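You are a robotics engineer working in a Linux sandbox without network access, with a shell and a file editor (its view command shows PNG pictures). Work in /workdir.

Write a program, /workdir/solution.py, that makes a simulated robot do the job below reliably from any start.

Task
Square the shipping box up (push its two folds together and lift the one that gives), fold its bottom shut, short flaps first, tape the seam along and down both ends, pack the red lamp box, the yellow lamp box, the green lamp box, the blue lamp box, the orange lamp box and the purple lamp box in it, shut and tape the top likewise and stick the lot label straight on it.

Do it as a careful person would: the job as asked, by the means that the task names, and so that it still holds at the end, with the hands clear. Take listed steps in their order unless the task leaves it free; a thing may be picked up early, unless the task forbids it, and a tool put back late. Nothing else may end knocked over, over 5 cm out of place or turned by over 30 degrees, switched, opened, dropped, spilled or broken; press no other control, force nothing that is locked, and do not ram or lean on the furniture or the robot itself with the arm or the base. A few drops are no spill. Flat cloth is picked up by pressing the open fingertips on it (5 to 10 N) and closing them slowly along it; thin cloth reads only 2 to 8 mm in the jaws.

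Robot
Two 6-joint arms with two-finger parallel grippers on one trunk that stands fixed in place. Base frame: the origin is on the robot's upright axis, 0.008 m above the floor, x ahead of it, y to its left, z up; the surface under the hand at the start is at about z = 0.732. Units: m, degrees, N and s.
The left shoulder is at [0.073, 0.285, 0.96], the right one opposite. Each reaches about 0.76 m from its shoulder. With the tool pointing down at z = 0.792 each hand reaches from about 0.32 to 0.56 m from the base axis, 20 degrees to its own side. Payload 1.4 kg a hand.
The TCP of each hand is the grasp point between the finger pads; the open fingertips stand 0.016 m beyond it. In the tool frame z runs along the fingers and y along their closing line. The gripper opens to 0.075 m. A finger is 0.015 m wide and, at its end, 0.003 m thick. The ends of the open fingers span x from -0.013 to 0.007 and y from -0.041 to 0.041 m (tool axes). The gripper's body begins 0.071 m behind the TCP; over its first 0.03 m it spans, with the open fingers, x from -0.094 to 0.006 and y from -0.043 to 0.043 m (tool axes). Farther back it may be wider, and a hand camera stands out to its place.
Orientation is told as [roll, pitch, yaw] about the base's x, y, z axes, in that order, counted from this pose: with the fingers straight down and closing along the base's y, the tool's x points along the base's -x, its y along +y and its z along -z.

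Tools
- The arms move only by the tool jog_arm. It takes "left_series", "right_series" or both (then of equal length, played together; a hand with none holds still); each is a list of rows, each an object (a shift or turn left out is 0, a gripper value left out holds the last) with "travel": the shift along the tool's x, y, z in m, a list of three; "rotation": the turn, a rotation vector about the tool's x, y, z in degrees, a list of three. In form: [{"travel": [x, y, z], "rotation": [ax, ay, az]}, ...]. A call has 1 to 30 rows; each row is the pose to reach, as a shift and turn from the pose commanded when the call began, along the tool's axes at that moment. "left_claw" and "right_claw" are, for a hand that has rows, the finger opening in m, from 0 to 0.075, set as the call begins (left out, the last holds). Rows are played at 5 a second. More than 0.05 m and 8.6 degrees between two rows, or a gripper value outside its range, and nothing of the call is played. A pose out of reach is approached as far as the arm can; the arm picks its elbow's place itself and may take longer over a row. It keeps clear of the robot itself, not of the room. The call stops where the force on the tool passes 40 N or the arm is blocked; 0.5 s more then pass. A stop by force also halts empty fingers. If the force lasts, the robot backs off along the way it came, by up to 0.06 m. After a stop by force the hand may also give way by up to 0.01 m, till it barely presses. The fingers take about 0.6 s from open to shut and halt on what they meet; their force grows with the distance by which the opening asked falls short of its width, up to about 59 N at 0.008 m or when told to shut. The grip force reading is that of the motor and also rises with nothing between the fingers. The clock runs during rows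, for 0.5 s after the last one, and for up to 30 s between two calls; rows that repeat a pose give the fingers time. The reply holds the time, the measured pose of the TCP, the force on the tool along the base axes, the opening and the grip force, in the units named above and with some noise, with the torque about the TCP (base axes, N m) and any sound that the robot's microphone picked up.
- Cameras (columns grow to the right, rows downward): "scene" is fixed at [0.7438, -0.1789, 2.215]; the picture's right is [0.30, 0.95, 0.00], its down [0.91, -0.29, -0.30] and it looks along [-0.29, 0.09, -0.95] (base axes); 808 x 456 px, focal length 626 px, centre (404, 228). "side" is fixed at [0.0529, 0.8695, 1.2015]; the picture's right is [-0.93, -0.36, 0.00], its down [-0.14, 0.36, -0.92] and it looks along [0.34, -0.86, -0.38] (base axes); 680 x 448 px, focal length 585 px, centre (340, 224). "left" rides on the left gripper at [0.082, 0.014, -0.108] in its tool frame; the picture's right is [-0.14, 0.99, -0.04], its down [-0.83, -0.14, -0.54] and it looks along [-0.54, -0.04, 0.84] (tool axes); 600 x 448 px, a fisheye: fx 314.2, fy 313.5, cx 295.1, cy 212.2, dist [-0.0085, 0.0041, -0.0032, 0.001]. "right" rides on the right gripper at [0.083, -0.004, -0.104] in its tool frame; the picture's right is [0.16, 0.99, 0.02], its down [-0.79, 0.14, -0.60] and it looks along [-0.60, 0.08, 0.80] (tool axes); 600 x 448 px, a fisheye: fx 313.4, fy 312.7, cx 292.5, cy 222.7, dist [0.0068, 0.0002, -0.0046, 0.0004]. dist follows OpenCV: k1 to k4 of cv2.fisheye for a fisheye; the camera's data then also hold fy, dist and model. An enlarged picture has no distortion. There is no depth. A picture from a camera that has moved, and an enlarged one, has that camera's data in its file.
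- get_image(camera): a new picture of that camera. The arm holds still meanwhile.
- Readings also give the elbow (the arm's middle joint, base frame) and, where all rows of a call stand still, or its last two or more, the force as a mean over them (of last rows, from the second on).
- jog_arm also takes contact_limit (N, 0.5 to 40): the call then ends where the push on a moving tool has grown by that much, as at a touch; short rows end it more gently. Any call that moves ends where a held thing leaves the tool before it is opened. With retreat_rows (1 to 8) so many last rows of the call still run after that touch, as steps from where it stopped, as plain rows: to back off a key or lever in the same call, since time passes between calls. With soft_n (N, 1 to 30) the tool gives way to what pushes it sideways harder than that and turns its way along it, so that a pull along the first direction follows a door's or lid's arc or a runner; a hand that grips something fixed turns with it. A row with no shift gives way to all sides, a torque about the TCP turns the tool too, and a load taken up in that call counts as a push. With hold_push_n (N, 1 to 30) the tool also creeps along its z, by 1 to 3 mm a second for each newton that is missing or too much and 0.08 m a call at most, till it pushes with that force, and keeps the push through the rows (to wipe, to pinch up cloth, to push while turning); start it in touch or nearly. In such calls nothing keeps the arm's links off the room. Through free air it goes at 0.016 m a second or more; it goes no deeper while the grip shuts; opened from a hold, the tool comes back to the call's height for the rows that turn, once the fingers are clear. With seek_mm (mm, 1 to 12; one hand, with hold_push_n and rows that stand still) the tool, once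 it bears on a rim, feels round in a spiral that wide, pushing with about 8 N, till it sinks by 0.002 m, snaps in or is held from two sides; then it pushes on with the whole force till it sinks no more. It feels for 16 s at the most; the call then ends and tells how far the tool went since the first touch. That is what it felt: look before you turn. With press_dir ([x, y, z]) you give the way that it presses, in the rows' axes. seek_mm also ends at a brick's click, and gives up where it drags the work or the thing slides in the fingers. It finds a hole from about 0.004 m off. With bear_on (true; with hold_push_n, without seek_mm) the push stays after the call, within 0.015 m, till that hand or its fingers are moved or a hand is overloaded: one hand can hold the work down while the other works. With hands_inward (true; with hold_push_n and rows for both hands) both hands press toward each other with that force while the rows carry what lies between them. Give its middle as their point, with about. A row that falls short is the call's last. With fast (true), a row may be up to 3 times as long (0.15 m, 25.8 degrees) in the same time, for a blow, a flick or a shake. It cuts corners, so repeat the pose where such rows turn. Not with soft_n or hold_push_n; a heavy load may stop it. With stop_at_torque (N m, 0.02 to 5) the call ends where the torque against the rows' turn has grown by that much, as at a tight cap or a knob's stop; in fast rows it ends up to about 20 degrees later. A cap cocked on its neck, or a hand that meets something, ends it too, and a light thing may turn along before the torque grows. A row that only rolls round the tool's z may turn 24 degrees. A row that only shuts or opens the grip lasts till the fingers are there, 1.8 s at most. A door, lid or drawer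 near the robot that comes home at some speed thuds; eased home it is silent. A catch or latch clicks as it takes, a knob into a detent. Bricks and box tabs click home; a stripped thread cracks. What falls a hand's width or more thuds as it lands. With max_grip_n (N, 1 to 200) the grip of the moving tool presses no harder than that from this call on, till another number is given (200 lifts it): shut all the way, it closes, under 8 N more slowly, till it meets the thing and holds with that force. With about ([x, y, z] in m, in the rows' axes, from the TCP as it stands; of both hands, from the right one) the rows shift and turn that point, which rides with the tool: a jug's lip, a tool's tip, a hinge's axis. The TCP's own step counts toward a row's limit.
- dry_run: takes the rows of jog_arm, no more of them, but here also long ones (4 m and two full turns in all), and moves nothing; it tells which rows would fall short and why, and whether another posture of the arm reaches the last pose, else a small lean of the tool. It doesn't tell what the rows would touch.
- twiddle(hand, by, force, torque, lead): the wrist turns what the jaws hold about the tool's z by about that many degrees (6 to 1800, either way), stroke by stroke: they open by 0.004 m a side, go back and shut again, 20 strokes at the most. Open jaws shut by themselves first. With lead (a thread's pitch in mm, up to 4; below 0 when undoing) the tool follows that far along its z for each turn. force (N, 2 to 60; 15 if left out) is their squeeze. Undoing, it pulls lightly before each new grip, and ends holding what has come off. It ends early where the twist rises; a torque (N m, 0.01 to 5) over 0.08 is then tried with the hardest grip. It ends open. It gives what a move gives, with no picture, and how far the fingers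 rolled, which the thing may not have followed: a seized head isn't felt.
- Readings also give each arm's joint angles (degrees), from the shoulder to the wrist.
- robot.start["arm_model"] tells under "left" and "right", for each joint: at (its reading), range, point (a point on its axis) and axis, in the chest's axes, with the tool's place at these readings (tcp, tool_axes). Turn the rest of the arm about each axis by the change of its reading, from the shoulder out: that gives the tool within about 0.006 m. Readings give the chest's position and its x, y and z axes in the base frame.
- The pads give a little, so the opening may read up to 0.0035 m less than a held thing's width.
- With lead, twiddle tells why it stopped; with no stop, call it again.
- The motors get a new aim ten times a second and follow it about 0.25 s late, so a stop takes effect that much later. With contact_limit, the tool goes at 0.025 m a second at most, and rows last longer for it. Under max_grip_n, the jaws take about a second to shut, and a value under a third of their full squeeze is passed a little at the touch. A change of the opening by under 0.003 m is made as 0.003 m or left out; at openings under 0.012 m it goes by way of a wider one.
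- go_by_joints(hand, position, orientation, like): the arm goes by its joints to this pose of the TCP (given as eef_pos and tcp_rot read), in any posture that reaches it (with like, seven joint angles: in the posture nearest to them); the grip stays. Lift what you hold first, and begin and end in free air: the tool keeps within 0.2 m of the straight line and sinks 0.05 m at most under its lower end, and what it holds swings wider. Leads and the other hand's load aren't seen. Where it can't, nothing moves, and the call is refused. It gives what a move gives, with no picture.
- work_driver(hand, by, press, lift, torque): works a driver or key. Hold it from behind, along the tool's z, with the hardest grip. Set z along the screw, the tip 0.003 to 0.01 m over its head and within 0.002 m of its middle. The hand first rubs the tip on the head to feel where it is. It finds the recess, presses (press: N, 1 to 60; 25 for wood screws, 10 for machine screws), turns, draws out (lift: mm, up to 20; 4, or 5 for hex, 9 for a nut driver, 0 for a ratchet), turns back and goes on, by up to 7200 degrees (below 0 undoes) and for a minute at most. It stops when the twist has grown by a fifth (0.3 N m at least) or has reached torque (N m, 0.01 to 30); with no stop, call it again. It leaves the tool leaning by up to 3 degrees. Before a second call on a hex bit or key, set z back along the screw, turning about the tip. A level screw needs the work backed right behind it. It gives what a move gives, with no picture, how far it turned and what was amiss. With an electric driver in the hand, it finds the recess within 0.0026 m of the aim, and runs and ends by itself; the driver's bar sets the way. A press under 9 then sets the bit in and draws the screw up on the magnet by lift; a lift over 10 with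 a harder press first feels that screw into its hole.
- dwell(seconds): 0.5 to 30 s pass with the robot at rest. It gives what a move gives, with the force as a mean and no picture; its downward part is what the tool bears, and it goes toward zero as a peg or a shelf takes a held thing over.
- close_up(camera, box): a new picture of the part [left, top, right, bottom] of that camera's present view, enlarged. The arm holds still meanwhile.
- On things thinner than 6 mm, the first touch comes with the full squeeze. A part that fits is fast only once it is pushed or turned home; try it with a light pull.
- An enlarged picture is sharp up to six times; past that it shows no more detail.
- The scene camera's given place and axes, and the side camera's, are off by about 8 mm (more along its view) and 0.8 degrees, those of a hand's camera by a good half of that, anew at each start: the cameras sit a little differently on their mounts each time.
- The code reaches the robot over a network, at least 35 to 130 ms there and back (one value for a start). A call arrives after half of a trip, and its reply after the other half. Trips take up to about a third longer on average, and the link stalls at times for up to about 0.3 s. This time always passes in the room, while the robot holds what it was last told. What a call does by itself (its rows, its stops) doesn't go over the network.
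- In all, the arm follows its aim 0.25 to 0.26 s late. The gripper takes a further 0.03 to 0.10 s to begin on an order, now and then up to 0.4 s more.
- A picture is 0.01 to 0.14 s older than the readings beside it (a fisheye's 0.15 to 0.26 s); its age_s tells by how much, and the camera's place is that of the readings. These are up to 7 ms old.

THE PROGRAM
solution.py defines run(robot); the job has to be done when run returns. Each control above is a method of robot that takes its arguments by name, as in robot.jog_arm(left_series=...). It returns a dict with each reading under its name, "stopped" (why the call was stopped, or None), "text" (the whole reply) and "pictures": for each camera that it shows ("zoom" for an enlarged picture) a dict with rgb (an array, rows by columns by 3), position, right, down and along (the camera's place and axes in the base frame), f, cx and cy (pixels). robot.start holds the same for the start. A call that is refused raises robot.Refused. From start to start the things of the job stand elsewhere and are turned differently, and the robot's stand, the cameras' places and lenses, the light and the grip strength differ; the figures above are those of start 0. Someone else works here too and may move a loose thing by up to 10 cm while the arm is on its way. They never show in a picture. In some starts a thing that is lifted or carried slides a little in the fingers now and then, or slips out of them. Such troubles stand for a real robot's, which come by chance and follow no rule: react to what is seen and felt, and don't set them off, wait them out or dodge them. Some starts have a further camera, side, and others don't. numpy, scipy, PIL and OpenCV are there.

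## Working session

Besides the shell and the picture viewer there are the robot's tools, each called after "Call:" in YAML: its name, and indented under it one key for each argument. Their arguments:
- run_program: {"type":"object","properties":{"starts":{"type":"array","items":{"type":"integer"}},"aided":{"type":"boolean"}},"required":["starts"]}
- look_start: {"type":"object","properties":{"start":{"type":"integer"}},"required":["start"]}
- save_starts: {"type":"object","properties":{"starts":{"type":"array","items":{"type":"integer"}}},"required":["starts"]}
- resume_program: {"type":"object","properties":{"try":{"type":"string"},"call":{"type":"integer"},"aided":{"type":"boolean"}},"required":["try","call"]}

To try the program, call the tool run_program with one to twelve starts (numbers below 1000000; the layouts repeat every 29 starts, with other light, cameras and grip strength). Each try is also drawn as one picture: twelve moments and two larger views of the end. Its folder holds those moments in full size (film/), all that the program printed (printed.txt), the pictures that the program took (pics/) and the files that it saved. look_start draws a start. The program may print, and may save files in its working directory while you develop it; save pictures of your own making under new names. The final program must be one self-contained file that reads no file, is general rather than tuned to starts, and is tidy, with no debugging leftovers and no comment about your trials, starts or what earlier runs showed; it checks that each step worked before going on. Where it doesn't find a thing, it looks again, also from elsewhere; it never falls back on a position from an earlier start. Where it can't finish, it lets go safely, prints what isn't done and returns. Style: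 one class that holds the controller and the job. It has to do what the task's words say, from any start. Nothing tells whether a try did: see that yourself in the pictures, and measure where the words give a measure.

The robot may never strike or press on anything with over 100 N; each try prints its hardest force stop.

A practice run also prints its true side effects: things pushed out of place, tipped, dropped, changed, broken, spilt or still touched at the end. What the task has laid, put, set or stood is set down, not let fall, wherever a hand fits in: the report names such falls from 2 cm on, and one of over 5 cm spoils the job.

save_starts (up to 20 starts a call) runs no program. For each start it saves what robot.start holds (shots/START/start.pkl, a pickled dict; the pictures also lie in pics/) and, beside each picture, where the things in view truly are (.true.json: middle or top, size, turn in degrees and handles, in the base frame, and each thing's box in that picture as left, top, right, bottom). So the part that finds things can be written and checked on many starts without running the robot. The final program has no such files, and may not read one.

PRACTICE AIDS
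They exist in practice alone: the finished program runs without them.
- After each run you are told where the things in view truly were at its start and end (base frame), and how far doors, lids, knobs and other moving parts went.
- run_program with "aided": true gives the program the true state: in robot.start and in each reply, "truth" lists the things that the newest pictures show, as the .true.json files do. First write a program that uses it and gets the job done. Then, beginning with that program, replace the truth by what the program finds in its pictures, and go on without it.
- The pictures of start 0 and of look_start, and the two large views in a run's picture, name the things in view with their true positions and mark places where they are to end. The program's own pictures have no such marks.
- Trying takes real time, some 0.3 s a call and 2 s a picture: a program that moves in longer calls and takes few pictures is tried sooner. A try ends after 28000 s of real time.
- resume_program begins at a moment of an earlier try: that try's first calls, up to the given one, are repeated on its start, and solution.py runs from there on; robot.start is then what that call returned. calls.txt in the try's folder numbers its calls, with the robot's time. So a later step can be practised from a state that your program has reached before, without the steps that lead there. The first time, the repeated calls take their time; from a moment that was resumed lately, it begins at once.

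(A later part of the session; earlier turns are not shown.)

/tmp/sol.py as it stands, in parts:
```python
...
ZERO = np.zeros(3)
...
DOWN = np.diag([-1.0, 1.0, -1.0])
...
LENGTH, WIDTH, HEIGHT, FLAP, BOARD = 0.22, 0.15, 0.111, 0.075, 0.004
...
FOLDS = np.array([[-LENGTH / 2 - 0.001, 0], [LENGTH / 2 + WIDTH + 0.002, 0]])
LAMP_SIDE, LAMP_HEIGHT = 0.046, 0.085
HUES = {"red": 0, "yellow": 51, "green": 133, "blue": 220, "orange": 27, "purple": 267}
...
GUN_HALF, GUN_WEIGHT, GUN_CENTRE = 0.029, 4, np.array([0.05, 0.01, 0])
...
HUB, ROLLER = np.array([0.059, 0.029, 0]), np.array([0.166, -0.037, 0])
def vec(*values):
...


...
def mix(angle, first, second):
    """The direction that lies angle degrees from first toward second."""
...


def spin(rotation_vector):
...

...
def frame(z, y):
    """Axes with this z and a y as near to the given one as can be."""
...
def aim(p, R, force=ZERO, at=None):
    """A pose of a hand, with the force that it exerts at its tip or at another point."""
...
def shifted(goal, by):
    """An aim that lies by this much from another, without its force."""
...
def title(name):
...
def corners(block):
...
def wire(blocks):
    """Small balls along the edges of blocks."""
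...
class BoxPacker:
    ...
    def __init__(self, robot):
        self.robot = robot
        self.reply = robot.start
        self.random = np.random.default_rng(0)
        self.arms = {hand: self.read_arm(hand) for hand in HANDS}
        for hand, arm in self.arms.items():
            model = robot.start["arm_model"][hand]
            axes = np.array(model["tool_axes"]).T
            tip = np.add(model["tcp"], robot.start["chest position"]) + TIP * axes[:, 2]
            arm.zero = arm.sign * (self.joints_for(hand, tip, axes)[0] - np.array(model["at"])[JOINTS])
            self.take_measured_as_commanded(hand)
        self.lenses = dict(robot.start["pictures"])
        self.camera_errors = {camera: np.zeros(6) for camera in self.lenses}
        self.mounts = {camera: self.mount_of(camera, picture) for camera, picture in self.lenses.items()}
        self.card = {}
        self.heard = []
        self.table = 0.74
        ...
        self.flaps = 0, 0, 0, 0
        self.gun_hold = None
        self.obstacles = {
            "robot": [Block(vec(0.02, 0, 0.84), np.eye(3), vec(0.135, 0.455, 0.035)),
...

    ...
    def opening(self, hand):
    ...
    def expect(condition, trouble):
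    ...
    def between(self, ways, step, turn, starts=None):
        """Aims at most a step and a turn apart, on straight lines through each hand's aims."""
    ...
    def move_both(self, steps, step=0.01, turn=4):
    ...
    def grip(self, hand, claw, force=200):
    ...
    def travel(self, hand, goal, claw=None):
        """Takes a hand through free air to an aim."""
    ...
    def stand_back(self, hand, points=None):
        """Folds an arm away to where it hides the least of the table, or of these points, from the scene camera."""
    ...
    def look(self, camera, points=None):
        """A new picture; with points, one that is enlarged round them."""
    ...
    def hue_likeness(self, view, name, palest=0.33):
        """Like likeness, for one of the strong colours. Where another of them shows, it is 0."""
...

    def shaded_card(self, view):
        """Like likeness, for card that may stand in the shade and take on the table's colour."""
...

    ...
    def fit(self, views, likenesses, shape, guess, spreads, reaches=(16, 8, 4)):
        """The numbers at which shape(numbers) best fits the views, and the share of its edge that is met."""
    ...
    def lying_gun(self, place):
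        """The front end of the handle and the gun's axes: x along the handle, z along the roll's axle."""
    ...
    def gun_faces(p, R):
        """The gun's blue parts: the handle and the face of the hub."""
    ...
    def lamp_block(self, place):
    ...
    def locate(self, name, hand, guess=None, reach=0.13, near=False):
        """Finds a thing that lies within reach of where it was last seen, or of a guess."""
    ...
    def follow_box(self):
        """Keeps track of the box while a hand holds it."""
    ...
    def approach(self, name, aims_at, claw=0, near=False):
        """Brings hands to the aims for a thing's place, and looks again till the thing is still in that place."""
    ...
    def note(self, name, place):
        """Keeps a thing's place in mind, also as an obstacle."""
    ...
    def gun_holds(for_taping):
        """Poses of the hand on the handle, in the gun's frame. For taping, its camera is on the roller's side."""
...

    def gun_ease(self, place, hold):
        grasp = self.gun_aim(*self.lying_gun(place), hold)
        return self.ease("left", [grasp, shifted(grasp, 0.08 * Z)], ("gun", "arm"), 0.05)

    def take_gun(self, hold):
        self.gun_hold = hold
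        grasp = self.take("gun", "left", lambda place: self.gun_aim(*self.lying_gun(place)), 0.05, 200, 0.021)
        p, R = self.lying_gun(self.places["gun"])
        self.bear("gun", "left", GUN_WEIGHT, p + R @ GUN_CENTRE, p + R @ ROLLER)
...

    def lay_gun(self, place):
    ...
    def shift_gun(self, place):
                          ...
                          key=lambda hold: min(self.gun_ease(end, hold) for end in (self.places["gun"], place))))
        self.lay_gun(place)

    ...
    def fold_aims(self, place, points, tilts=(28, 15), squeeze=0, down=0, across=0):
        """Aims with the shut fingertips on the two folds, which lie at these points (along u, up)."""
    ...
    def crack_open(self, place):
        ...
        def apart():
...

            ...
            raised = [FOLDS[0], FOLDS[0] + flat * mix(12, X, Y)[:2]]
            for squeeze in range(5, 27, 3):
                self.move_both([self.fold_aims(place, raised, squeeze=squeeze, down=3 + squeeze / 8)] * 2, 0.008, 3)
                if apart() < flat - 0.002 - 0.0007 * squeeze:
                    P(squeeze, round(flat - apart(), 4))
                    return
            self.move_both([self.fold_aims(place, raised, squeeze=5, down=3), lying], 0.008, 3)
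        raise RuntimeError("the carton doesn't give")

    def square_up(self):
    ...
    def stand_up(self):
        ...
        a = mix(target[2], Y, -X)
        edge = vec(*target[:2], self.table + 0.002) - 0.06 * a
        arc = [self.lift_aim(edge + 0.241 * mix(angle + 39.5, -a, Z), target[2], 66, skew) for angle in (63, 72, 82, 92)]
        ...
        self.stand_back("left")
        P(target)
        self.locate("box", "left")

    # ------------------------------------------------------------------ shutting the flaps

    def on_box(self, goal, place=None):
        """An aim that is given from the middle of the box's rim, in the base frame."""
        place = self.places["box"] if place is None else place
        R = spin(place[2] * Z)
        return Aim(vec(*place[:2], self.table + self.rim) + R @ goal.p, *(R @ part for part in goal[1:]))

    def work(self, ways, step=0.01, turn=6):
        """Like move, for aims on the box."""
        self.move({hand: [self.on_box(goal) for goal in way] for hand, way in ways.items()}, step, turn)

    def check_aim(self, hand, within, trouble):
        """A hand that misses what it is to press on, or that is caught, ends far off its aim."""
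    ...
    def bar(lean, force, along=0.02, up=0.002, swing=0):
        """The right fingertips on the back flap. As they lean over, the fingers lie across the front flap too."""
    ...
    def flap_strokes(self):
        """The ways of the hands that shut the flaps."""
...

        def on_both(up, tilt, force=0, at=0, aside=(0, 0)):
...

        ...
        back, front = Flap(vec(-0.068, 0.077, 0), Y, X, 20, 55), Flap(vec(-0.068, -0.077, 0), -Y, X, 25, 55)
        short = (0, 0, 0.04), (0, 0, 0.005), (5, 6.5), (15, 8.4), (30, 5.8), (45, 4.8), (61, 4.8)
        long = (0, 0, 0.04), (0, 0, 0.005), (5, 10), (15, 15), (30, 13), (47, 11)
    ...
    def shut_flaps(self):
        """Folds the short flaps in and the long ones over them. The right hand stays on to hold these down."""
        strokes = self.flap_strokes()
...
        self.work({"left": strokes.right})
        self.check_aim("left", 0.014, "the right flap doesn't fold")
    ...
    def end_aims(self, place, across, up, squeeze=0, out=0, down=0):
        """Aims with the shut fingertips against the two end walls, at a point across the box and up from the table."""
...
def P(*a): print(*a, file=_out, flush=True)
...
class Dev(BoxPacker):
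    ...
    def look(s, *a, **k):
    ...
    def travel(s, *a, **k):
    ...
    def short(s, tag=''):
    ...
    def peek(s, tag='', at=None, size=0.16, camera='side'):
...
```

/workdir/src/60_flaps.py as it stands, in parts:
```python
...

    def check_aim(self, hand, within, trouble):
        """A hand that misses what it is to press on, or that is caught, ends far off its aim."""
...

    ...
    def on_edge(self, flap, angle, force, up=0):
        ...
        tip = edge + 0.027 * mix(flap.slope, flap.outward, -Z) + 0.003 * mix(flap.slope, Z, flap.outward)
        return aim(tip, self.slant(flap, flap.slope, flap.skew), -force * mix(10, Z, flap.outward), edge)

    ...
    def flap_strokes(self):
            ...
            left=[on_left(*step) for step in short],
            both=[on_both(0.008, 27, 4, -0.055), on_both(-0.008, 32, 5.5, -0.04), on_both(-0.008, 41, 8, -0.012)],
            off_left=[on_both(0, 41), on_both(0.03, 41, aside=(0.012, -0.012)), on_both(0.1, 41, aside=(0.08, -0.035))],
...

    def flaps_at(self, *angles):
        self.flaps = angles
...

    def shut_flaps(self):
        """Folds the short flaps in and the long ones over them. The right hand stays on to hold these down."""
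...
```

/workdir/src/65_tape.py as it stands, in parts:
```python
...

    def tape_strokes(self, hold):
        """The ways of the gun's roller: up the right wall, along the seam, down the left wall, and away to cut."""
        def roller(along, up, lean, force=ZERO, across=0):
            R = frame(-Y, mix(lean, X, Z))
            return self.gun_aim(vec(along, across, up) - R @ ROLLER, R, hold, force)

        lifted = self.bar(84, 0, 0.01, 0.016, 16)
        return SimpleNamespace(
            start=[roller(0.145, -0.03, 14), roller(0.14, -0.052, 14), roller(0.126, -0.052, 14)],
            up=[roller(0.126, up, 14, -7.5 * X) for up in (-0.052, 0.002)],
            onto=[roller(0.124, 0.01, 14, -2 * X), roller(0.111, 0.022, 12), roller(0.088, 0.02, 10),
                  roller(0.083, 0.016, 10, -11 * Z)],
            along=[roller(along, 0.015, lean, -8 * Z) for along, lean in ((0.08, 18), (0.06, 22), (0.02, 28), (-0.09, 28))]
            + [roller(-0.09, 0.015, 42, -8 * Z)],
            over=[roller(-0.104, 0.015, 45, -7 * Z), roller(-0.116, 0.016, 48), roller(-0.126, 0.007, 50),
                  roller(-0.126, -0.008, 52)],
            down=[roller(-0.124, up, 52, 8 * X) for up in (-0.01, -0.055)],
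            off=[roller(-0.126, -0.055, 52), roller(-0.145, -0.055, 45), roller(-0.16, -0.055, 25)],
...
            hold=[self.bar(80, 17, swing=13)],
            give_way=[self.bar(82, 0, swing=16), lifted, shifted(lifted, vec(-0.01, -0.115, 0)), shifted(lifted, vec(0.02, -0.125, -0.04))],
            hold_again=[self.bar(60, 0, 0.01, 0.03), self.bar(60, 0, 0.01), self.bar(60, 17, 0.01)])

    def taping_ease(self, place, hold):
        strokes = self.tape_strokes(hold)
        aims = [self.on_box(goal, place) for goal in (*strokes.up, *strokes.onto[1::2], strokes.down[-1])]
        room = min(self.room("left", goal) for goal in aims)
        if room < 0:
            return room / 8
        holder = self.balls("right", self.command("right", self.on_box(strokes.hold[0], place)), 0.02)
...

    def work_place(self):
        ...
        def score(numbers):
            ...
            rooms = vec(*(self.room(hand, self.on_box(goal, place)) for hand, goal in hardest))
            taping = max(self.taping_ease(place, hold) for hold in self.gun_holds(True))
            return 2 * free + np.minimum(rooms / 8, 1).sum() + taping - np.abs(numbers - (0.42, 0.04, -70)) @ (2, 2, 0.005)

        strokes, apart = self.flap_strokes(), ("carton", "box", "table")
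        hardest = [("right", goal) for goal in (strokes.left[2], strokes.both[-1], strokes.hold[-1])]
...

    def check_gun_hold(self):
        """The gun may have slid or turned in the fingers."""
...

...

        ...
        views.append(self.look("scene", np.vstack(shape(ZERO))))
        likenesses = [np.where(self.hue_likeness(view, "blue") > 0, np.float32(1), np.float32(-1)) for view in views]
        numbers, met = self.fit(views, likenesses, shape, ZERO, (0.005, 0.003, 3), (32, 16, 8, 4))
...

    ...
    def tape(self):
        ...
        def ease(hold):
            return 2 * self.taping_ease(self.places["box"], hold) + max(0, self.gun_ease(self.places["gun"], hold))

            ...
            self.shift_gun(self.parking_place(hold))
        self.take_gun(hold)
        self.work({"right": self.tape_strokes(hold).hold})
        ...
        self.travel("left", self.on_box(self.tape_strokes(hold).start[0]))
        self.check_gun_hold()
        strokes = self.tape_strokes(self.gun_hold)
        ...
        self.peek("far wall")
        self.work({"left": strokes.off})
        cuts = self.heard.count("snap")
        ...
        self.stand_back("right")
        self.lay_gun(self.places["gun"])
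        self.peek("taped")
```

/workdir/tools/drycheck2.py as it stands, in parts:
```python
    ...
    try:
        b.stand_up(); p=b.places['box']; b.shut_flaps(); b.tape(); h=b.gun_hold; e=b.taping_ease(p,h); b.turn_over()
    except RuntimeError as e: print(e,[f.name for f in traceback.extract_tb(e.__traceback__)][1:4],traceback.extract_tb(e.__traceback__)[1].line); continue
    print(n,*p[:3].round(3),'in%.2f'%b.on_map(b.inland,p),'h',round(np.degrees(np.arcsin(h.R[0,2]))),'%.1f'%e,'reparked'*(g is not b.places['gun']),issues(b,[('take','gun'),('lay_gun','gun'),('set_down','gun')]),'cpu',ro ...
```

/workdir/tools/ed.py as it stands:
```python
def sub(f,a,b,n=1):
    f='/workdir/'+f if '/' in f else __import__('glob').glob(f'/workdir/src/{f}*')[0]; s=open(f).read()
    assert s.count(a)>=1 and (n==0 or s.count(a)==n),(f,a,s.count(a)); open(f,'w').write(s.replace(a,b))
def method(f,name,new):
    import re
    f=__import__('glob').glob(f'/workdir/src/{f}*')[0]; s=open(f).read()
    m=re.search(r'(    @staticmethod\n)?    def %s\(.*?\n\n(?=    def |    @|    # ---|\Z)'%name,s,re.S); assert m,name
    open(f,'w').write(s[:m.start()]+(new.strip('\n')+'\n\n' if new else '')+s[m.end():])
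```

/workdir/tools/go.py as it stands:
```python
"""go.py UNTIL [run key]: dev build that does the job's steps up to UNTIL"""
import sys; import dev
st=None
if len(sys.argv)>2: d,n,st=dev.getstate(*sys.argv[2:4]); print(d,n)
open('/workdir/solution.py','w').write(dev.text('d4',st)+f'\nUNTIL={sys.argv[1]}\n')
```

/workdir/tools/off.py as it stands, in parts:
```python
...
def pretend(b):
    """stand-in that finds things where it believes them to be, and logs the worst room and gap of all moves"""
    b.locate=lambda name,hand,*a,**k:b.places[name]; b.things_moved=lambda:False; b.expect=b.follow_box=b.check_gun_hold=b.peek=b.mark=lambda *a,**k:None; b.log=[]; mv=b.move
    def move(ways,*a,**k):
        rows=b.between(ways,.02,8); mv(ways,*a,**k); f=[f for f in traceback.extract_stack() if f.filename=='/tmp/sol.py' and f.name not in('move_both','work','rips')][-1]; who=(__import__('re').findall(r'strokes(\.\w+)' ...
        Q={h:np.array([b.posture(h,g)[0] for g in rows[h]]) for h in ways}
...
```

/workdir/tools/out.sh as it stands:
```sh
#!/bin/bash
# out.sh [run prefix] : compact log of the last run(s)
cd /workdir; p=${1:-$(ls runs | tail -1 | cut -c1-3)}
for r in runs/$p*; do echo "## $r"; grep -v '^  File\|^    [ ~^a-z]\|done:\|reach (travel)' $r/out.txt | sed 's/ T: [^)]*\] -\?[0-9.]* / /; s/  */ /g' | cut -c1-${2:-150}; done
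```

View /workdir/view/a.png

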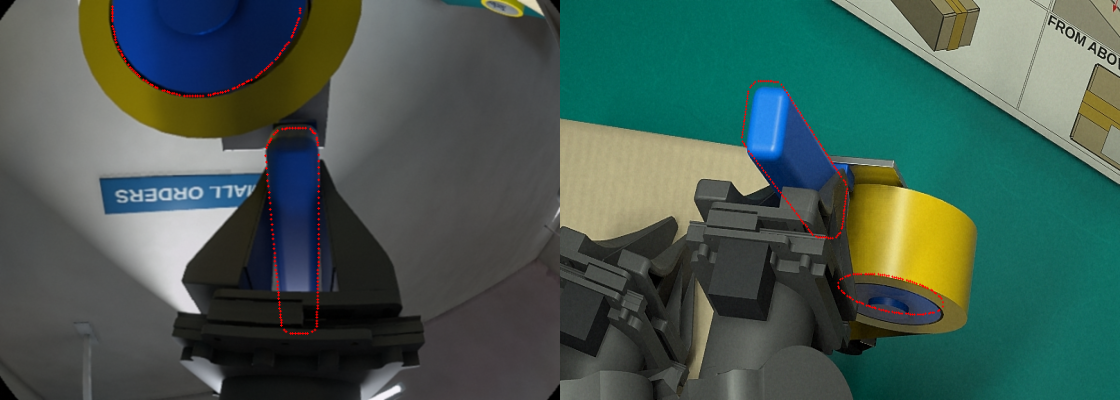

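```bash
cd /workdir && cat > /tmp/ed1.py <<'E'
from ed import *
method('50','take','''
    def take(self, name, hand, hold, claw, force, width):
        """Takes a thing up, after a last look from close by. The hold is the hand's pose in the thing's frame."""
        for _ in range(3):
            place = self.approach(name, lambda place: {hand: self.grasp(name, place, hold, 0.08)}, claw, True)
            self.move({hand: [self.grasp(name, place, hold, up) for up in (0.05, 0)]})
            self.grip(hand, 0, force)
            if abs(self.opening(hand) - width) < 0.007:
                self.bear(name, hand, hold)
                return self.move({hand: [self.grasp(name, place, hold, 0.04)]})
            self.grip(hand, claw)
            self.move({hand: [self.grasp(name, place, hold, 0.08)]})
        raise RuntimeError(f"the {hand} hand gets no hold of the {title(name)}")
''')
method('50','bear','''
    def grasp(self, name, place, hold, up=0):
        """The aim of a hand that has this hold on a thing at a place on the table, or above it."""
        p, R = self.lying_gun(place) if name == "gun" else self.lamp_block(place)[:2]
        return aim(p + R @ hold.p + up * Z, R @ hold.R)

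    def bear(self, name, hand, hold):
        """From now on the thing moves with the hand, and so do its centre of weight and its working point."""
        place = self.places[name]
        if name == "gun":
            colour, weight, points, faces = "blue", GUN_WEIGHT, vec(GUN_CENTRE, ROLLER), self.gun_faces(*self.lying_gun(place))
        else:
            colour, weight, points, faces = name, LAMP_WEIGHT, vec(ZERO, ZERO), [corners(self.lamp_block(place))]
        p, R = self.grasp(name, place, hold)[:2]
        balls = wire(self.obstacles.pop(name))
        balls[:, :3] = (balls[:, :3] - p) @ R
        centre, point = (points - hold.p) @ hold.R
        load = SimpleNamespace(name=name, colour=colour, weight=weight, centre=centre, point=point, balls=balls,
                               faces=[(face - p) @ R for face in faces], first_hold=hold, hold=hold, seat=np.zeros(4))
        self.arms[hand].load = load
        load.first_seat = self.seat(hand)

    def seat(self, hand):
        """How a hand's camera sees the thing sit in the fingers: its shift, and its turn between them."""
        def shape(numbers):
            return [p + (face @ spin(numbers[3] * Y).T + numbers[:3]) @ R.T for face in load.faces]
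        load, view, (p, R, _, _) = self.arms[hand].load, self.look(hand), self.pose(hand)
        likeness = cv2.morphologyEx(self.only_hue(view, load.colour), cv2.MORPH_CLOSE, np.ones((9, 9)))
        seat, met = self.fit([view], [likeness], shape, load.seat, (0.01, 0.001, 0.005, 3), (48, 24, 12, 5))
        P("   seat", load.name, seat, round(met, 2))
        load.seat = seat if met > 0.4 else load.seat
        return load.seat

    def present_hold(self, hand):
        """The hold on a thing that may have slid in the fingers."""
        load = self.arms[hand].load
        slide = self.seat(hand) - load.first_seat
        R = load.first_hold.R @ spin(-slide[3] * Y)
        load.hold = aim(load.first_hold.p - R @ (slide[:3] * (1, 0, 1)), R)
        return load.hold
''')
method('50','set_down','''
    def set_down(self, hand, place, claw):
        """Lowers what a hand bears till it stands at a place on the table, and lets go."""
        arm = self.arms[hand]
        name = arm.load.name
        self.travel(hand, self.grasp(name, place, arm.load.hold, 0.04))
        hold = self.present_hold(hand)
        self.move({hand: [self.grasp(name, place, hold, 0.012)]})
        self.move({hand: [self.grasp(name, place, hold)]}, 0.004)
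        self.note(name, place)
        arm.load = None
        self.move({hand: [self.grasp(name, place, hold, -0.002)]})
        self.grip(hand, claw)
        self.move({hand: [self.grasp(name, place, hold, 0.08)]})
''')
method('50','gun_aim','')
method('50','take_gun','''
    def take_gun(self, hold):
        self.take("gun", "left", hold, 0.05, 200, 0.021)
''')
method('50','lay_gun','')
method('50','gun_ease','''
    def gun_ease(self, place, hold):
        return self.ease("left", [self.grasp("gun", place, hold, up) for up in (0, 0.08)], ("gun", "arm"), 0.05)
''')
sub('50','self.lay_gun(place)','self.set_down("left", place, 0.05)')
sub('65','self.lay_gun(self.places["gun"])','self.set_down("left", self.places["gun"], 0.05)')
sub('00','''        self.gun_hold = None
''','')
sub('00','LAMP_SIDE, LAMP_HEIGHT = 0.046, 0.085','LAMP_SIDE, LAMP_HEIGHT, LAMP_WEIGHT = 0.046, 0.085, 0.4')
sub('30','''    def shaded_card(''','''    def only_hue(self, view, name):
        return np.where(self.hue_likeness(view, name) > 0, np.float32(1), np.float32(-1))

    def shaded_card(''')
sub('40','np.where(self.hue_likeness(view, "blue") > 0, np.float32(1), np.float32(-1))','self.only_hue(view, "blue")')
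method('65','check_gun_hold','')
method('65','tape_strokes','''
    def tape_strokes(self, hold):
        """The ways of the gun's roller: up the right wall, along the seam, down the left wall, and away to cut."""
        def roller(along, up, lean, force=ZERO, across=0):
            R, point = frame(-Y, mix(lean, X, Z)), vec(along, across, up)
            return aim(point + R @ (hold.p - ROLLER), R @ hold.R, force, point)

        def astride(out, up, force=ZERO):
            inward = mix(45, -Z, -X)
            return aim(vec(LENGTH / 2 + BOARD + out, 0, up) + 0.015 * inward, frame(mix(28, inward, Y), X - Z) @ spin(180 * Z), force)

        lifted = self.bar(84, 0, 0.01, 0.016, 16)
        return SimpleNamespace(
            start=[roller(0.145, -0.03, 14), roller(0.14, -0.048, 14), roller(0.126, -0.048, 14)],
            up=[roller(0.126, up, 14, -7.5 * X) for up in (-0.048, -0.052, -0.004)],
            onto=[roller(0.124, 0.01, 14, -2 * X), roller(0.111, 0.022, 12), roller(0.092, 0.02, 10),
                  roller(0.087, 0.016, 10, -11 * Z)],
            along=[roller(along, 0.015, lean, -8 * Z) for along, lean in ((0.08, 18), (0.06, 22), (0.02, 28), (-0.09, 28))]
            + [roller(-0.09, 0.015, 42, -8 * Z)],
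            over=[roller(-0.1, 0.015, 45, -7 * Z), roller(-0.108, 0.018, 48), roller(-0.126, 0.01, 50),
                  roller(-0.127, -0.028, 52)],
            down=[roller(-0.126, up, 52, 7.5 * X) for up in (-0.028, -0.017, -0.055)],
            off=[roller(-0.126, -0.055, 52), roller(-0.145, -0.055, 45), roller(-0.16, -0.055, 25)],
            cut=[roller(along, -0.06, 40, across=0.03) for along in (-0.18, -0.2, -0.22, -0.24)],
            hold=[self.bar(80, 17, swing=13)],
            give_way=[self.bar(82, 0, swing=16), lifted, shifted(lifted, vec(-0.01, -0.115, 0)), shifted(lifted, vec(0.02, -0.125, -0.04))],
            hold_end=[astride(0.025, 0.03), astride(-0.001, 0.004), astride(-0.001, 0, -X - 10 * Z)],
            back_end=[astride(-0.001, 0, -7 * X - 12 * Z)] * 3)
''')
method('65','rips','''
    def unroll(self, ways, least, trouble):
        """Like work, while listening for the tape that comes off the roll."""
        before = self.heard.count("rip")
        self.work(ways, 0.006)
        P("   rips", self.heard.count("rip") - before, (1000 * self.roller_miss()).round())
        self.expect(self.heard.count("rip") - before >= least, trouble)

    def roller_miss(self):
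        """How far the roller stands from its aim, along the box's axes."""
        arm, pose = self.arms["left"], self.pose("left")
        return (pose.p - arm.goal.p + (pose.R - arm.goal.R) @ arm.load.point) @ spin(self.places["box"][2] * Z)

    def roll_on_wall(self, ways):
        """Presses the roller on, and rolls it along the wall where that is felt to be."""
        for share in (0.4, 0.7, 1):
            self.work({hand: [way[0]._replace(force=share * way[0].force, moment=share * way[0].moment)] for hand, way in ways.items()})
            P("   press", (1000 * self.roller_miss()).round(), self.heard.count("rip"))
        felt = self.roller_miss()[0] * X
        self.unroll({**ways, "left": [goal._replace(p=goal.p + felt) for goal in ways["left"]]}, 1, "the tape doesn't stick on the end")
''')
s=open('/workdir/src/65_tape.py').read(); i=s.index('        self.check_gun_hold()'); j=s.index('        self.work({"left": strokes.off})')
s=s[:i]+'''        strokes = self.tape_strokes(self.present_hold("left"))
        self.work({"left": strokes.start})
        self.roll_on_wall({"left": strokes.up})
        self.unroll({"left": strokes.onto}, 0, "")
        self.work({"right": strokes.give_way}, 0.015)
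        self.unroll({"left": strokes.along}, 4, "the tape doesn't stick on the seam")
        self.follow_box()
        self.travel("right", self.on_box(strokes.hold_end[0]), 0.035)
        self.look("right")
        self.work({"right": strokes.hold_end})
        self.unroll({"left": strokes.over}, 0, "")
        self.peek("over")
        self.roll_on_wall({"left": strokes.down, "right": strokes.back_end})
        self.peek("far wall")
        self.work({"left": strokes.off, "right": strokes.hold_end[-1:] * 3})'''+s[j+len('        self.work({"left": strokes.off})'):].replace('hold_again','hold_end')
open('/workdir/src/65_tape.py','w').write(s)
sub('65','(*strokes.up, *strokes.onto','(*strokes.up[1:], *strokes.onto')
sub('65','self.taping_ease(place, hold) for hold in self.gun_holds(True))','self.taping_ease(place + drift, hold) for hold in self.gun_holds(True))')
sub('65','strokes, apart = self.flap_strokes(), ("carton", "box", "table")','strokes, apart, drift = self.flap_strokes(), ("carton", "box", "table"), vec(0.003, -0.01, 3, 0)')
sub('60','(5, 6.5), (15, 8.4), (30, 5.8), (45, 4.8), (61, 4.8)','(4, 8), (14, 11.5), (29, 9), (44, 7), (60, 5.5)')
sub('55','vec(*target[:2], self.table + 0.002) - 0.06 * a','vec(*target[:2], self.table + 0.006) - 0.06 * a')
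sub('55','''        P(target)
        self.locate("box", "left")
''','''        P(target)
        self.locate("box", "left")

    def true_up(self):
        """A box that stands askew is pushed at the corner of its left wall that juts out."""
        def aims(place, out):
            skew = 90 - place[3]
            return {"left": self.end_aims(place, -0.068 * np.sign(skew), 0.11, out=out * np.radians(abs(skew)) + 0.02 * (out > 0))["left"]}

        for _ in range(3):
            if abs(self.places["box"][3] - 90) > 2.5:
                place = self.approach("box", partial(aims, out=WIDTH / 2))
                self.move({"left": [aims(place, out)["left"] for out in (-WIDTH / 2, WIDTH / 2)]}, 0.005)
                self.locate("box", "left")
        self.expect(abs(self.places["box"][3] - 90) < 5, "the box doesn't stand square")
''')
sub('60','''        strokes = self.flap_strokes()
        self.approach''','''        strokes = self.flap_strokes()
        self.true_up()
        self.approach''')
sub('55','''            for squeeze in range(5, 27, 3):
''','''            self.move_both([{hand: goal._replace(force=1.6 * goal.force) for hand, goal in lying.items()}])
            for squeeze in range(8, 27, 3):
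''')
sub('55','''                    P(squeeze, round(flat - apart(), 4))
                    return
            self.move_both([self.fold_aims(place, raised, squeeze=5, down=3), lying], 0.008, 3)
        raise RuntimeError("the carton doesn't give")
''','''                    P(squeeze, round(flat - apart(), 4))
                    return
            self.move_both([self.fold_aims(place, raised, squeeze=5, down=3), lying], 0.008, 3)
        raise RuntimeError("the carton doesn't give")
''')
sub('tools/off.py','b.check_gun_hold=b.peek','b.peek')
sub('tools/off.py','b.log=[]; mv','b.seat=lambda h:np.zeros(4); b.roller_miss=lambda:ZERO; b.look=lambda *a:None; b.log=[]; mv')
sub('tools/off.py',"'work','rips'","'work','unroll','roll_on_wall'")
sub('tools/drycheck2.py',"h=b.gun_hold; e=b.taping_ease(p,h);","e=max(b.taping_ease(p,h) for h in b.gun_holds(True));")
sub('tools/drycheck2.py',"'h',round(np.degrees(np.arcsin(h.R[0,2]))),","")
E
./py /tmp/ed1.py; ./py tools/drycheck2.py 2 15;  ./py tools/go.py 7 084_start6 s3
```

```text
2 0.424 0.073 -67.768 in0.11 0.9   cpu 13
15 0.469 0.029 -78.702 in0.10 1.0  stand_up/l/room:-22 .off_right/l/room:-15 cpu 18
/workdir/runs/084_start6 116
```

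Call:
resume_program:
  try: "084_start6"
  call: 116
  aided: true

```text
start 6: the program ran to its end; ended at 322 s after 51 calls; force stops 0; side effects: small carton back bottom is still touched; small carton front bottom is still touched; picture: runs/086_start6/film.png
truly, at the start (base frame, m): red lamp box middle [0.498, -0.524, 0.777], turned 70.0 degrees; shipping box inside top [0.45, -0.009, 0.813], turned -81.0 degrees; yellow lamp box middle [0.495, -0.355, 0.777], turned -109.0 degrees; green lamp box middle [0.524, -0.287, 0.777], turned -173.0 degrees; blue lamp box middle [0.408, -0.385, 0.777], turned 87.0 degrees; orange lamp box middle [0.627, -0.336, 0.777], turned 89.0 degrees; purple lamp box middle [0.648, -0.413, 0.777], turned -55.0 degrees; lot label middle [0.488, 0.412, 0.809], turned -63.0 degrees; shipping box left bottom flap middle [0.404, 0.019, 0.743], turned to 0.0 degrees (shut 90.0, open 0.0); shipping box front bottom flap middle [0.406, -0.016, 0.736], turned to 0.0 degrees (shut 90.0, open 0.0); shipping box right bottom flap middle [0.44, -0.198, 0.739], turned to -0.0 degrees (shut 90.0, open 0.0); shipping box back bottom flap middle [0.43, -0.164, 0.745], turned to 0.0 degrees (shut 90.0, open 0.0); shipping box left wall middle [0.493, 0.034, 0.743], turned to 2.0 degrees (shut 90.0, open 0.0); shipping box back wall middle [0.523, -0.149, 0.745], turned to 178.0 degrees (shut 90.0, open 0.0); shipping box left top flap middle [0.581, 0.049, 0.743], turned to 0.0 degrees (shut 90.0, open 0.0); shipping box front top flap middle [0.591, 0.015, 0.736], turned to 0.0 degrees (shut 90.0, open 0.0)
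truly, at the end (base frame, m): shipping box middle [0.409, -0.051, 0.866], turned -62.0 degrees; red lamp box middle [0.498, -0.524, 0.777], turned 70.0 degrees; shipping box inside top [0.477, -0.014, 0.915], turned -62.0 degrees; yellow lamp box middle [0.495, -0.355, 0.777], turned -109.0 degrees; green lamp box middle [0.524, -0.287, 0.777], turned -173.0 degrees; blue lamp box middle [0.408, -0.385, 0.777], turned 87.0 degrees; orange lamp box middle [0.627, -0.336, 0.777], turned 89.0 degrees; purple lamp box middle [0.648, -0.413, 0.777], turned -55.0 degrees; lot label middle [0.488, 0.412, 0.809], turned -63.0 degrees; shipping box back bottom flap middle [0.508, 0.01, 0.921], turned to 90.3 degrees (shut 90.0, open 0.0); shipping box left bottom flap middle [0.442, 0.054, 0.918], turned to 90.0 degrees (shut 90.0, open 0.0); shipping box right bottom flap middle [0.509, -0.077, 0.918], turned to 90.0 degrees (shut 90.0, open 0.0); shipping box front bottom flap middle [0.443, -0.033, 0.921], turned to 90.3 degrees (shut 90.0, open 0.0); shipping box left wall middle [0.422, 0.087, 0.866], turned to 92.4 degrees (shut 90.0, open 0.0); shipping box back wall middle [0.541, 0.028, 0.866], turned to 87.6 degrees (shut 90.0, open 0.0); shipping box right wall middle [0.529, -0.11, 0.866], turned to 92.4 degrees (shut 90.0, open 0.0)
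truly, parts that move: shipping box left bottom flap turns from 90 (shut) to 0 (open) degrees: 0 at the start, 0 to 90 on the way, 90 at the end; shipping box front bottom flap turns from 90 (shut) to 0 (open) degrees: 0 at the start, -4.2 to 90.3 on the way, 90.3 at the end; shipping box right bottom flap turns from 90 (shut) to 0 (open) degrees: -0 at the start, -0 to 108.8 on the way, 90 at the end; shipping box back bottom flap turns from 90 (shut) to 0 (open) degrees: 0 at the start, -5 to 90.3 on the way, 90.3 at the end; shipping box left wall turns from 90 (shut) to 0 (open) degrees: 2 at the start, 2 to 135 on the way, 92.4 at the end; shipping box back wall turns from 90 (shut) to 0 (open) degrees: 178 at the start, 45 to 178 on the way, 87.6 at the end; shipping box left top flap turns from 90 (shut) to 0 (open) degrees: 0 at the start, 0 to 1.2 on the way, 1.2 at the end; shipping box front top flap turns from 90 (shut) to 0 (open) degrees: 0 at the start, 0 to 1.7 on the way, 1.3 at the end
```

```bash
cd /workdir && bash tools/out.sh | head -90
```

```text
## runs/086_start6
 [121] carried 63 in [0.38, 0.018, 0.952] th [90.2, 89.8] bb=-2 fb=0 lb=0 rb=0
 [123] set 64 in [0.379, 0.024, 0.933] th [93.0, 87.0] bb=-1 fb=0 lb=0 rb=0
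[126] reach -12.2 left [ 34. 55. 14. 86. 99. -44.]
[ 0.4538 0.0376 -74.1967 90. ]
 box [ 0.4508 0.044 -75.7876 85.7818] 0.99
== [128] t=245.5 s4
 box [ 0.4509 0.044 -75.7929 85.6942] 0.99
 box [ 0.4535 0.0394 -74.5247 85.7141] 0.98
 box [ 0.4536 0.0395 -74.5644 85.7004] 0.99
 box [ 0.4557 0.0349 -73.4227 85.7791] 0.98
 box [ 0.4556 0.0349 -73.425 85.7824] 1.0
 box [ 0.4578 0.0299 -72.1253 85.9075] 0.99
 box [ 0.4578 0.0295 -72.1947 85.9424] 0.99
 miss left [ 7. -1. 3.]
 [144] the right flap doesn't fold 90 in [0.457, 0.035, 0.915] th [87.7, 92.3] bb=-1 fb=0 ft=1 rb=108 rt=0
 box [ 0.4573 0.0347 -74.0906 87.7709] 0.97
 box [ 0.4572 0.0301 -72.8571 87.0578] 0.86
 miss right [-10. -7. 5.]
 [152] the left flap doesn't fold 90 in [0.466, 0.006, 0.915] th [88.0, 92.0] bb=-1 fb=0 lb=88 lt=1 rb=77
 box [ 0.4666 0.0024 -67.9311 87.5275] 1.01
 miss left [-4. 11. 15.]
 [156] the back flap doesn't fold 90 in [0.464, -0.005, 0.915] th [92.4, 87.6] bb=28 fb=0 lb=89 lt=1 rb=79
 miss left [-1. 2. 1.]
 [159] the back flap doesn't go down 90 in [0.476, -0.015, 0.915] th [92.4, 87.6] bb=90 fb=-1 lb=89 lt=1 rb=89
 box [ 0.4741 -0.0127 -60.9803 91.5038] 0.91
 miss right [ 0. -4. -2.]
 [164] the back flap isn't held 90 in [0.476, -0.015, 0.915] th [87.6, 92.4] bb=90 fb=-1 lb=90 rb=90
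 miss left [ -6. -16. 3.]
 [167] the front flap doesn't fold 90 in [0.477, -0.014, 0.915] th [92.4, 87.6] bb=90 fb=90 lb=90 rb=90
ABORT Traceback (most recent call last):
RuntimeError: the front flap doesn't fold

== [167] t=322.2 end
```

```bash
cd /workdir && cat > /tmp/ed1.py <<'E'
from ed import *
method('55','true_up','')
sub('55','self.table + 0.006) - 0.06 * a','self.table + 0.011) - 0.06 * a')
sub('60','-force * mix(10, Z, flap.outward), edge)','-force * mix(10 * (angle < 48), Z, flap.outward), edge)')
sub('60','''both=[on_both(0.008, 27, 4, -0.055), on_both(-0.008, 32, 5.5, -0.04), on_both(-0.008, 41, 8, -0.012)],''',
'''both=[on_both(0.012, 24, 4, -0.05, (0.008, 0)), on_both(0, 27, 4.5, -0.04, (0.011, 0)),
                  on_both(-0.008, 34, 7, -0.015, (0.007, 0)), on_both(-0.008, 41, 8, -0.008, (0.002, 0))],''')
method('60','check_aim','''
    def fold(self, ways, flaps, highest=0.008, step=0.01):
        """Like work, to fold the flaps to these angles. It tells whether the first hand got down and the box stayed."""
        hand, before = next(iter(ways)), self.places["box"]
        self.work(ways, step, 4)
        self.flaps = flaps
        self.follow_box()
        miss, moved = self.pose(hand).p - self.arms[hand].goal.p, (self.places["box"] - before)[:2]
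        P("   miss", hand, (1000 * miss @ spin(self.places["box"][2] * Z)).round())
        self.short(str(flaps))
        return -0.014 < miss[2] < highest and np.linalg.norm(moved) < 1.7 * highest
''')
method('60','flaps_at','')
method('60','shut_flaps','''
    def shut_short_flaps(self, strokes):
        """Folds the right flap in, then the left one, and holds both down with the side of the right hand."""
        self.approach("box", lambda place: {"left": self.on_box(strokes.right[0], place)})
        folded = self.fold({"left": strokes.right}, (0, 57, 0, self.flaps[3]))
        self.work({"left": strokes.off_right}, 0.015)
        if not folded:
            return False
        self.stand_back("left")
        self.approach("box", lambda place: {"right": self.on_box(strokes.left[0], place)})
        self.fold({"right": strokes.left}, (0, 57, 0, 57))
        if any(self.fold({"right": strokes.both}, (0, 90, 0, 90)) for _ in range(3)):
            return True
        self.work({"right": strokes.off_left})
        self.stand_back("right")
        return False

    def shut_flaps(self):
        """Folds the short flaps in and the long ones over them. The right hand stays on to hold these down."""
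        strokes = self.flap_strokes()
        self.expect(any(self.shut_short_flaps(strokes) for _ in range(3)), "the short flaps don't fold")
        self.travel("left", self.on_box(strokes.back[0]), 0)
        self.expect(self.fold({"left": strokes.back}, (0, 90, 40, 90), 0.02), "the back flap doesn't fold")
        self.work({"left": strokes.back_on, "right": strokes.off_left}, 0.015)
        self.expect(self.fold({"left": strokes.back_down}, (0, 90, 90, 90), 0.014, 0.008), "the back flap doesn't go down")
        self.travel("right", self.on_box(strokes.hold[0]), 0.02)
        self.work({"right": strokes.hold}, 0.012)
        self.work({"left": strokes.off_back}, 0.015)
        self.follow_box()
        self.travel("left", self.on_box(strokes.front[0]))
        self.expect(self.fold({"left": strokes.front}, (90, 90, 90, 90), 0.014), "the front flap doesn't fold")
        self.work({"right": strokes.bar}, 0.015)
        self.work({"left": strokes.off_front, "right": [self.bar(80, 17)] * 3}, 0.015)
''')
E
./py /tmp/ed1.py;  ./py tools/go.py 7 084_start6 s3
```

```text
/workdir/runs/084_start6 116
```

Call:
resume_program:
  try: "084_start6"
  call: 116
  aided: true

```text
start 6: the program ran to its end; ended at 330 s after 49 calls; force stops 0; side effects: small carton left bottom is still touched; picture: runs/087_start6/film.png
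truly, at the start (base frame, m): red lamp box middle [0.498, -0.524, 0.777], turned 70.0 degrees; shipping box inside top [0.45, -0.009, 0.813], turned -81.0 degrees; yellow lamp box middle [0.495, -0.355, 0.777], turned -109.0 degrees; green lamp box middle [0.524, -0.287, 0.777], turned -173.0 degrees; blue lamp box middle [0.408, -0.385, 0.777], turned 87.0 degrees; orange lamp box middle [0.627, -0.336, 0.777], turned 89.0 degrees; purple lamp box middle [0.648, -0.413, 0.777], turned -55.0 degrees; lot label middle [0.488, 0.412, 0.809], turned -63.0 degrees; shipping box left bottom flap middle [0.404, 0.019, 0.743], turned to 0.0 degrees (shut 90.0, open 0.0); shipping box front bottom flap middle [0.406, -0.016, 0.736], turned to 0.0 degrees (shut 90.0, open 0.0); shipping box right bottom flap middle [0.44, -0.198, 0.739], turned to -0.0 degrees (shut 90.0, open 0.0); shipping box back bottom flap middle [0.43, -0.164, 0.745], turned to 0.0 degrees (shut 90.0, open 0.0); shipping box left wall middle [0.493, 0.034, 0.743], turned to 2.0 degrees (shut 90.0, open 0.0); shipping box back wall middle [0.523, -0.149, 0.745], turned to 178.0 degrees (shut 90.0, open 0.0); shipping box left top flap middle [0.581, 0.049, 0.743], turned to 0.0 degrees (shut 90.0, open 0.0); shipping box front top flap middle [0.591, 0.015, 0.736], turned to 0.0 degrees (shut 90.0, open 0.0)
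truly, at the end (base frame, m): shipping box middle [0.436, -0.145, 0.866], turned -57.0 degrees; red lamp box middle [0.498, -0.524, 0.777], turned 70.0 degrees; shipping box inside top [0.5, -0.103, 0.915], turned -57.0 degrees; yellow lamp box middle [0.495, -0.355, 0.777], turned -109.0 degrees; green lamp box middle [0.524, -0.287, 0.777], turned -173.0 degrees; blue lamp box middle [0.408, -0.385, 0.777], turned 87.0 degrees; orange lamp box middle [0.627, -0.336, 0.777], turned 89.0 degrees; purple lamp box middle [0.648, -0.413, 0.777], turned -55.0 degrees; lot label middle [0.488, 0.412, 0.809], turned -63.0 degrees; shipping box left bottom flap middle [0.46, -0.039, 0.916], turned to 92.1 degrees (shut 90.0, open 0.0); shipping box left wall middle [0.439, -0.007, 0.866], turned to 91.4 degrees (shut 90.0, open 0.0); shipping box left top flap middle [0.439, -0.008, 0.776], turned to 1.2 degrees (shut 90.0, open 0.0); shipping box front bottom flap middle [0.435, -0.145, 0.96], turned to -1.4 degrees (shut 90.0, open 0.0); shipping box back bottom flap middle [0.563, -0.058, 0.96], turned to -0.5 degrees (shut 90.0, open 0.0); shipping box back wall middle [0.563, -0.058, 0.866], turned to 88.6 degrees (shut 90.0, open 0.0); shipping box right bottom flap middle [0.542, -0.17, 0.939], turned to 55.2 degrees (shut 90.0, open 0.0)
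truly, parts that move: shipping box left bottom flap turns from 90 (shut) to 0 (open) degrees: 0 at the start, 0 to 92.1 on the way, 92.1 at the end; shipping box front bottom flap turns from 90 (shut) to 0 (open) degrees: 0 at the start, -1.5 to 1.8 on the way, -1.4 at the end; shipping box right bottom flap turns from 90 (shut) to 0 (open) degrees: -0 at the start, -0 to 108.1 on the way, 55.2 at the end; shipping box back bottom flap turns from 90 (shut) to 0 (open) degrees: 0 at the start, -5.2 to 0.7 on the way, -0.5 at the end; shipping box left wall turns from 90 (shut) to 0 (open) degrees: 2 at the start, 2 to 91.8 on the way, 91.4 at the end; shipping box back wall turns from 90 (shut) to 0 (open) degrees: 178 at the start, 88.2 to 178 on the way, 88.6 at the end; shipping box left top flap turns from 90 (shut) to 0 (open) degrees: 0 at the start, 0 to 1.2 on the way, 1.2 at the end; shipping box front top flap turns from 90 (shut) to 0 (open) degrees: 0 at the start, 0 to 1.1 on the way, 0.3 at the end
```

```bash
cd /workdir && bash tools/out.sh | head -90
```

```text
## runs/087_start6
 [121] carried 63 in [0.38, 0.018, 0.957] th [90.1, 89.9] bb=-2 fb=0 lb=0 rb=0
 [123] set 64 in [0.379, 0.022, 0.934] th [91.7, 88.3] bb=-1 fb=0 lb=0 rb=0
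[126] reach -13.6 left [ 34. 55. 14. 86. 99. -44.]
[ 0.4538 0.0376 -74.1967 90. ]
 box [ 0.453 0.045 -75.5607 86.7847] 0.99
== [128] t=245.6 s4
 box [ 0.4529 0.0446 -75.4934 86.9088] 0.96
 box [ 0.4531 0.0466 -75.926 88.068 ] 0.94
 miss left [8. 0. 4.]
 [132] (0, 57, 0, 0) 90 in [0.452, 0.05, 0.915] th [87.9, 92.1] bb=0 fb=0 ft=1 rb=108 rt=0
 box [ 0.4524 0.0504 -76.6182 87.9628] 0.98
 box [ 0.4538 0.0483 -75.1993 87.2446] 0.93
 miss right [ 1. -4. -11.]
 [138] (0, 57, 0, 57) 90 in [0.453, 0.052, 0.915] th [87.3, 92.7] bb=0 fb=0 lb=70 lt=1 rb=55
 box [ 0.4628 0.0177 -70.6239 87.7092] 1.01
 miss right [-9. -6. 6.]
 [140] (0, 90, 0, 90) 90 in [0.462, 0.02, 0.915] th [88.2, 91.8] bb=0 fb=0 lb=88 lt=1 rb=78
 box [ 0.4714 -0.0119 -68.3938 87.2456] 0.97
 miss right [-10. -9. 5.]
 [142] (0, 90, 0, 90) 90 in [0.471, -0.008, 0.915] th [87.9, 92.1] bb=0 fb=-1 lb=89 lt=1 rb=82
 box [ 0.4812 -0.042 -68.0514 86.4045] 0.94
 miss right [-9. -7. 5.]
 [144] (0, 90, 0, 90) 90 in [0.481, -0.038, 0.915] th [87.4, 92.6] bb=0 fb=-1 lb=89 lt=1 rb=82
 box [ 0.4901 -0.0981 -62.8126 86.8393] 0.88
 box [ 0.4903 -0.0982 -62.2241 87.0772] 0.8
[151] reach -58.1 left [ 44. 70. 14. 82. 102. 77.]
 box [ 0.49 -0.0983 -61.9102 87.0742] 0.14
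 miss left [ 1. -3. 7.]
 [152] (0, 57, 0, 90) 90 in [0.46, -0.039, 0.918] th [86.7, 93.3] bb=0 fb=0 lb=49 rb=58 rt=0
[153] reach -63.1 left [ 44. 68. 14. 85. 102. 77.]
 box [ 0.458 -0.0389 -61.3065 85.8582] 0.86
 box [ 0.458 -0.039 -61.6927 86.4335] 0.89
 box [ 0.4729 -0.0608 -59.201 91.0671] 0.97
 miss right [ -9. -11. -0.]
 [160] (0, 57, 0, 57) 90 in [0.474, -0.062, 0.915] th [91.8, 88.2] bb=0 fb=1 lb=57 lt=1 rb=55
 box [ 0.4704 -0.06 -57.1494 90.5465] 0.24
 miss right [-4. -6. 5.]
 [162] (0, 90, 0, 90) 90 in [0.5, -0.103, 0.915] th [91.4, 88.6] bb=0 fb=-1 lb=92 lt=1 rb=55
 box [ 0.4705 -0.0602 -57.1901 92.6746] 0.33
 miss left [ -48. -29. -102.]
 [165] (0, 90, 40, 90) 90 in [0.5, -0.103, 0.915] th [91.4, 88.6] bb=0 fb=-1 lb=92 lt=1 rb=55
ABORT Traceback (most recent call last):
RuntimeError: the back flap doesn't fold

== [165] t=329.4 end
```

```bash
cd /workdir && cat > dev/d7.py <<'E'
def main(s):
    S=s.flap_strokes(); rows=s.between({'right':[s.on_box(g) for g in S.both]},.01,4)['right']; R=spin(s.places['box'][2]*Z)
    for g in rows:
        s.move({'right':[g]}); s.peek('',s.on_box(aim(ZERO,DOWN)).p,.1,'scene'); t=s.fresh['shipping box inside']; B=spin(t['yaw']*Z); c=vec(*t['top'][:2],s.table+s.rim); p=s.pose('right')
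        P('    tip',(1000*(p.p+p.R@(-.008,0,0)-c)@B).round(),'end',(1000*(p.p+p.R@(-.095,0,-.07)-c)@B).round(),(1000*(p.p-g.p)@R).round())
E
./py tools/dev.py d7 087_start6 138
```

```text
/workdir/runs/087_start6 138
```

Call:
resume_program:
  try: "087_start6"
  call: 138
  aided: true

```text
start 6: the program ran to its end; ended at 280 s after 18 calls; force stops 0; side effects: small carton left bottom is still touched; small carton right bottom is still touched; picture: runs/088_start6/film.png
truly, at the start (base frame, m): red lamp box middle [0.498, -0.524, 0.777], turned 70.0 degrees; shipping box inside top [0.45, -0.009, 0.813], turned -81.0 degrees; yellow lamp box middle [0.495, -0.355, 0.777], turned -109.0 degrees; green lamp box middle [0.524, -0.287, 0.777], turned -173.0 degrees; blue lamp box middle [0.408, -0.385, 0.777], turned 87.0 degrees; orange lamp box middle [0.627, -0.336, 0.777], turned 89.0 degrees; purple lamp box middle [0.648, -0.413, 0.777], turned -55.0 degrees; lot label middle [0.488, 0.412, 0.809], turned -63.0 degrees; shipping box left bottom flap middle [0.404, 0.019, 0.743], turned to 0.0 degrees (shut 90.0, open 0.0); shipping box front bottom flap middle [0.406, -0.016, 0.736], turned to 0.0 degrees (shut 90.0, open 0.0); shipping box right bottom flap middle [0.44, -0.198, 0.739], turned to -0.0 degrees (shut 90.0, open 0.0); shipping box back bottom flap middle [0.43, -0.164, 0.745], turned to 0.0 degrees (shut 90.0, open 0.0); shipping box left wall middle [0.493, 0.034, 0.743], turned to 2.0 degrees (shut 90.0, open 0.0); shipping box back wall middle [0.523, -0.149, 0.745], turned to 178.0 degrees (shut 90.0, open 0.0); shipping box left top flap middle [0.581, 0.049, 0.743], turned to 0.0 degrees (shut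 90.0, open 0.0); shipping box front top flap middle [0.591, 0.015, 0.736], turned to 0.0 degrees (shut 90.0, open 0.0)
truly, at the end (base frame, m): shipping box middle [0.387, -0.002, 0.866], turned -72.0 degrees; red lamp box middle [0.498, -0.524, 0.777], turned 70.0 degrees; shipping box inside top [0.46, 0.022, 0.915], turned -72.0 degrees; yellow lamp box middle [0.495, -0.355, 0.777], turned -109.0 degrees; green lamp box middle [0.524, -0.287, 0.777], turned -173.0 degrees; blue lamp box middle [0.408, -0.385, 0.777], turned 87.0 degrees; orange lamp box middle [0.627, -0.336, 0.777], turned 89.0 degrees; purple lamp box middle [0.648, -0.413, 0.777], turned -55.0 degrees; lot label middle [0.488, 0.412, 0.809], turned -63.0 degrees; shipping box left bottom flap middle [0.437, 0.089, 0.918], turned to 89.4 degrees (shut 90.0, open 0.0); shipping box left wall middle [0.427, 0.125, 0.866], turned to 87.6 degrees (shut 90.0, open 0.0); shipping box front bottom flap middle [0.387, -0.002, 0.96], turned to -0.2 degrees (shut 90.0, open 0.0); shipping box back bottom flap middle [0.535, 0.04, 0.96], turned to -0.4 degrees (shut 90.0, open 0.0); shipping box back wall middle [0.535, 0.04, 0.866], turned to 92.4 degrees (shut 90.0, open 0.0); shipping box left top flap middle [0.427, 0.125, 0.776], turned to 1.2 degrees (shut 90.0, open 0.0); shipping box right bottom flap middle [0.486, -0.052, 0.926], turned to 77.9 degrees (shut 90.0, open 0.0)
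truly, parts that move: shipping box left bottom flap turns from 90 (shut) to 0 (open) degrees: 0 at the start, 0 to 89.4 on the way, 89.4 at the end; shipping box front bottom flap turns from 90 (shut) to 0 (open) degrees: 0 at the start, -0.2 to 0.1 on the way, -0.2 at the end; shipping box right bottom flap turns from 90 (shut) to 0 (open) degrees: -0 at the start, -0 to 108.1 on the way, 77.9 at the end; shipping box back bottom flap turns from 90 (shut) to 0 (open) degrees: 0 at the start, -5.2 to 0.7 on the way, -0.4 at the end; shipping box left wall turns from 90 (shut) to 0 (open) degrees: 2 at the start, 2 to 91.6 on the way, 87.6 at the end; shipping box back wall turns from 90 (shut) to 0 (open) degrees: 178 at the start, 88.4 to 178 on the way, 92.4 at the end; shipping box left top flap turns from 90 (shut) to 0 (open) degrees: 0 at the start, 0 to 1.2 on the way, 1.2 at the end; shipping box front top flap turns from 90 (shut) to 0 (open) degrees: 0 at the start, 0 to 1.1 on the way, 1.1 at the end
```

```bash
cd /workdir && bash tools/out.sh | head -40; ./py tools/mont.py view/a.png 2 0.8 $(ls runs/088*/pics/*.png | sed -n '4p;$p')
```

```text
## runs/088_start6
 [140] 90 in [0.452, 0.048, 0.915] th [87.2, 92.8] bb=0 fb=0 lb=70 lt=1 rb=55
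 [142] 90 in [0.452, 0.041, 0.915] th [87.2, 92.8] bb=0 fb=0 lb=71 lt=1 rb=55
 [144] 90 in [0.452, 0.033, 0.915] th [87.2, 92.8] bb=0 fb=0 lb=71 lt=1 rb=55
 [146] 90 in [0.452, 0.033, 0.915] th [87.3, 92.7] bb=0 fb=0 lb=73 lt=1 rb=55
 [148] 90 in [0.453, 0.032, 0.915] th [87.3, 92.7] bb=0 fb=0 lb=75 lt=1 rb=58
 [150] 90 in [0.455, 0.025, 0.915] th [87.6, 92.4] bb=0 fb=0 lb=78 lt=1 rb=65
 [152] 90 in [0.457, 0.024, 0.915] th [87.6, 92.4] bb=0 fb=0 lb=82 lt=1 rb=63
 [154] 90 in [0.457, 0.024, 0.915] th [87.6, 92.4] bb=0 fb=0 lb=85 lt=1 rb=71
 [156] 90 in [0.46, 0.022, 0.915] th [87.6, 92.4] bb=0 fb=0 lb=89 lt=1 rb=77
== [156] t=280.0 end
```

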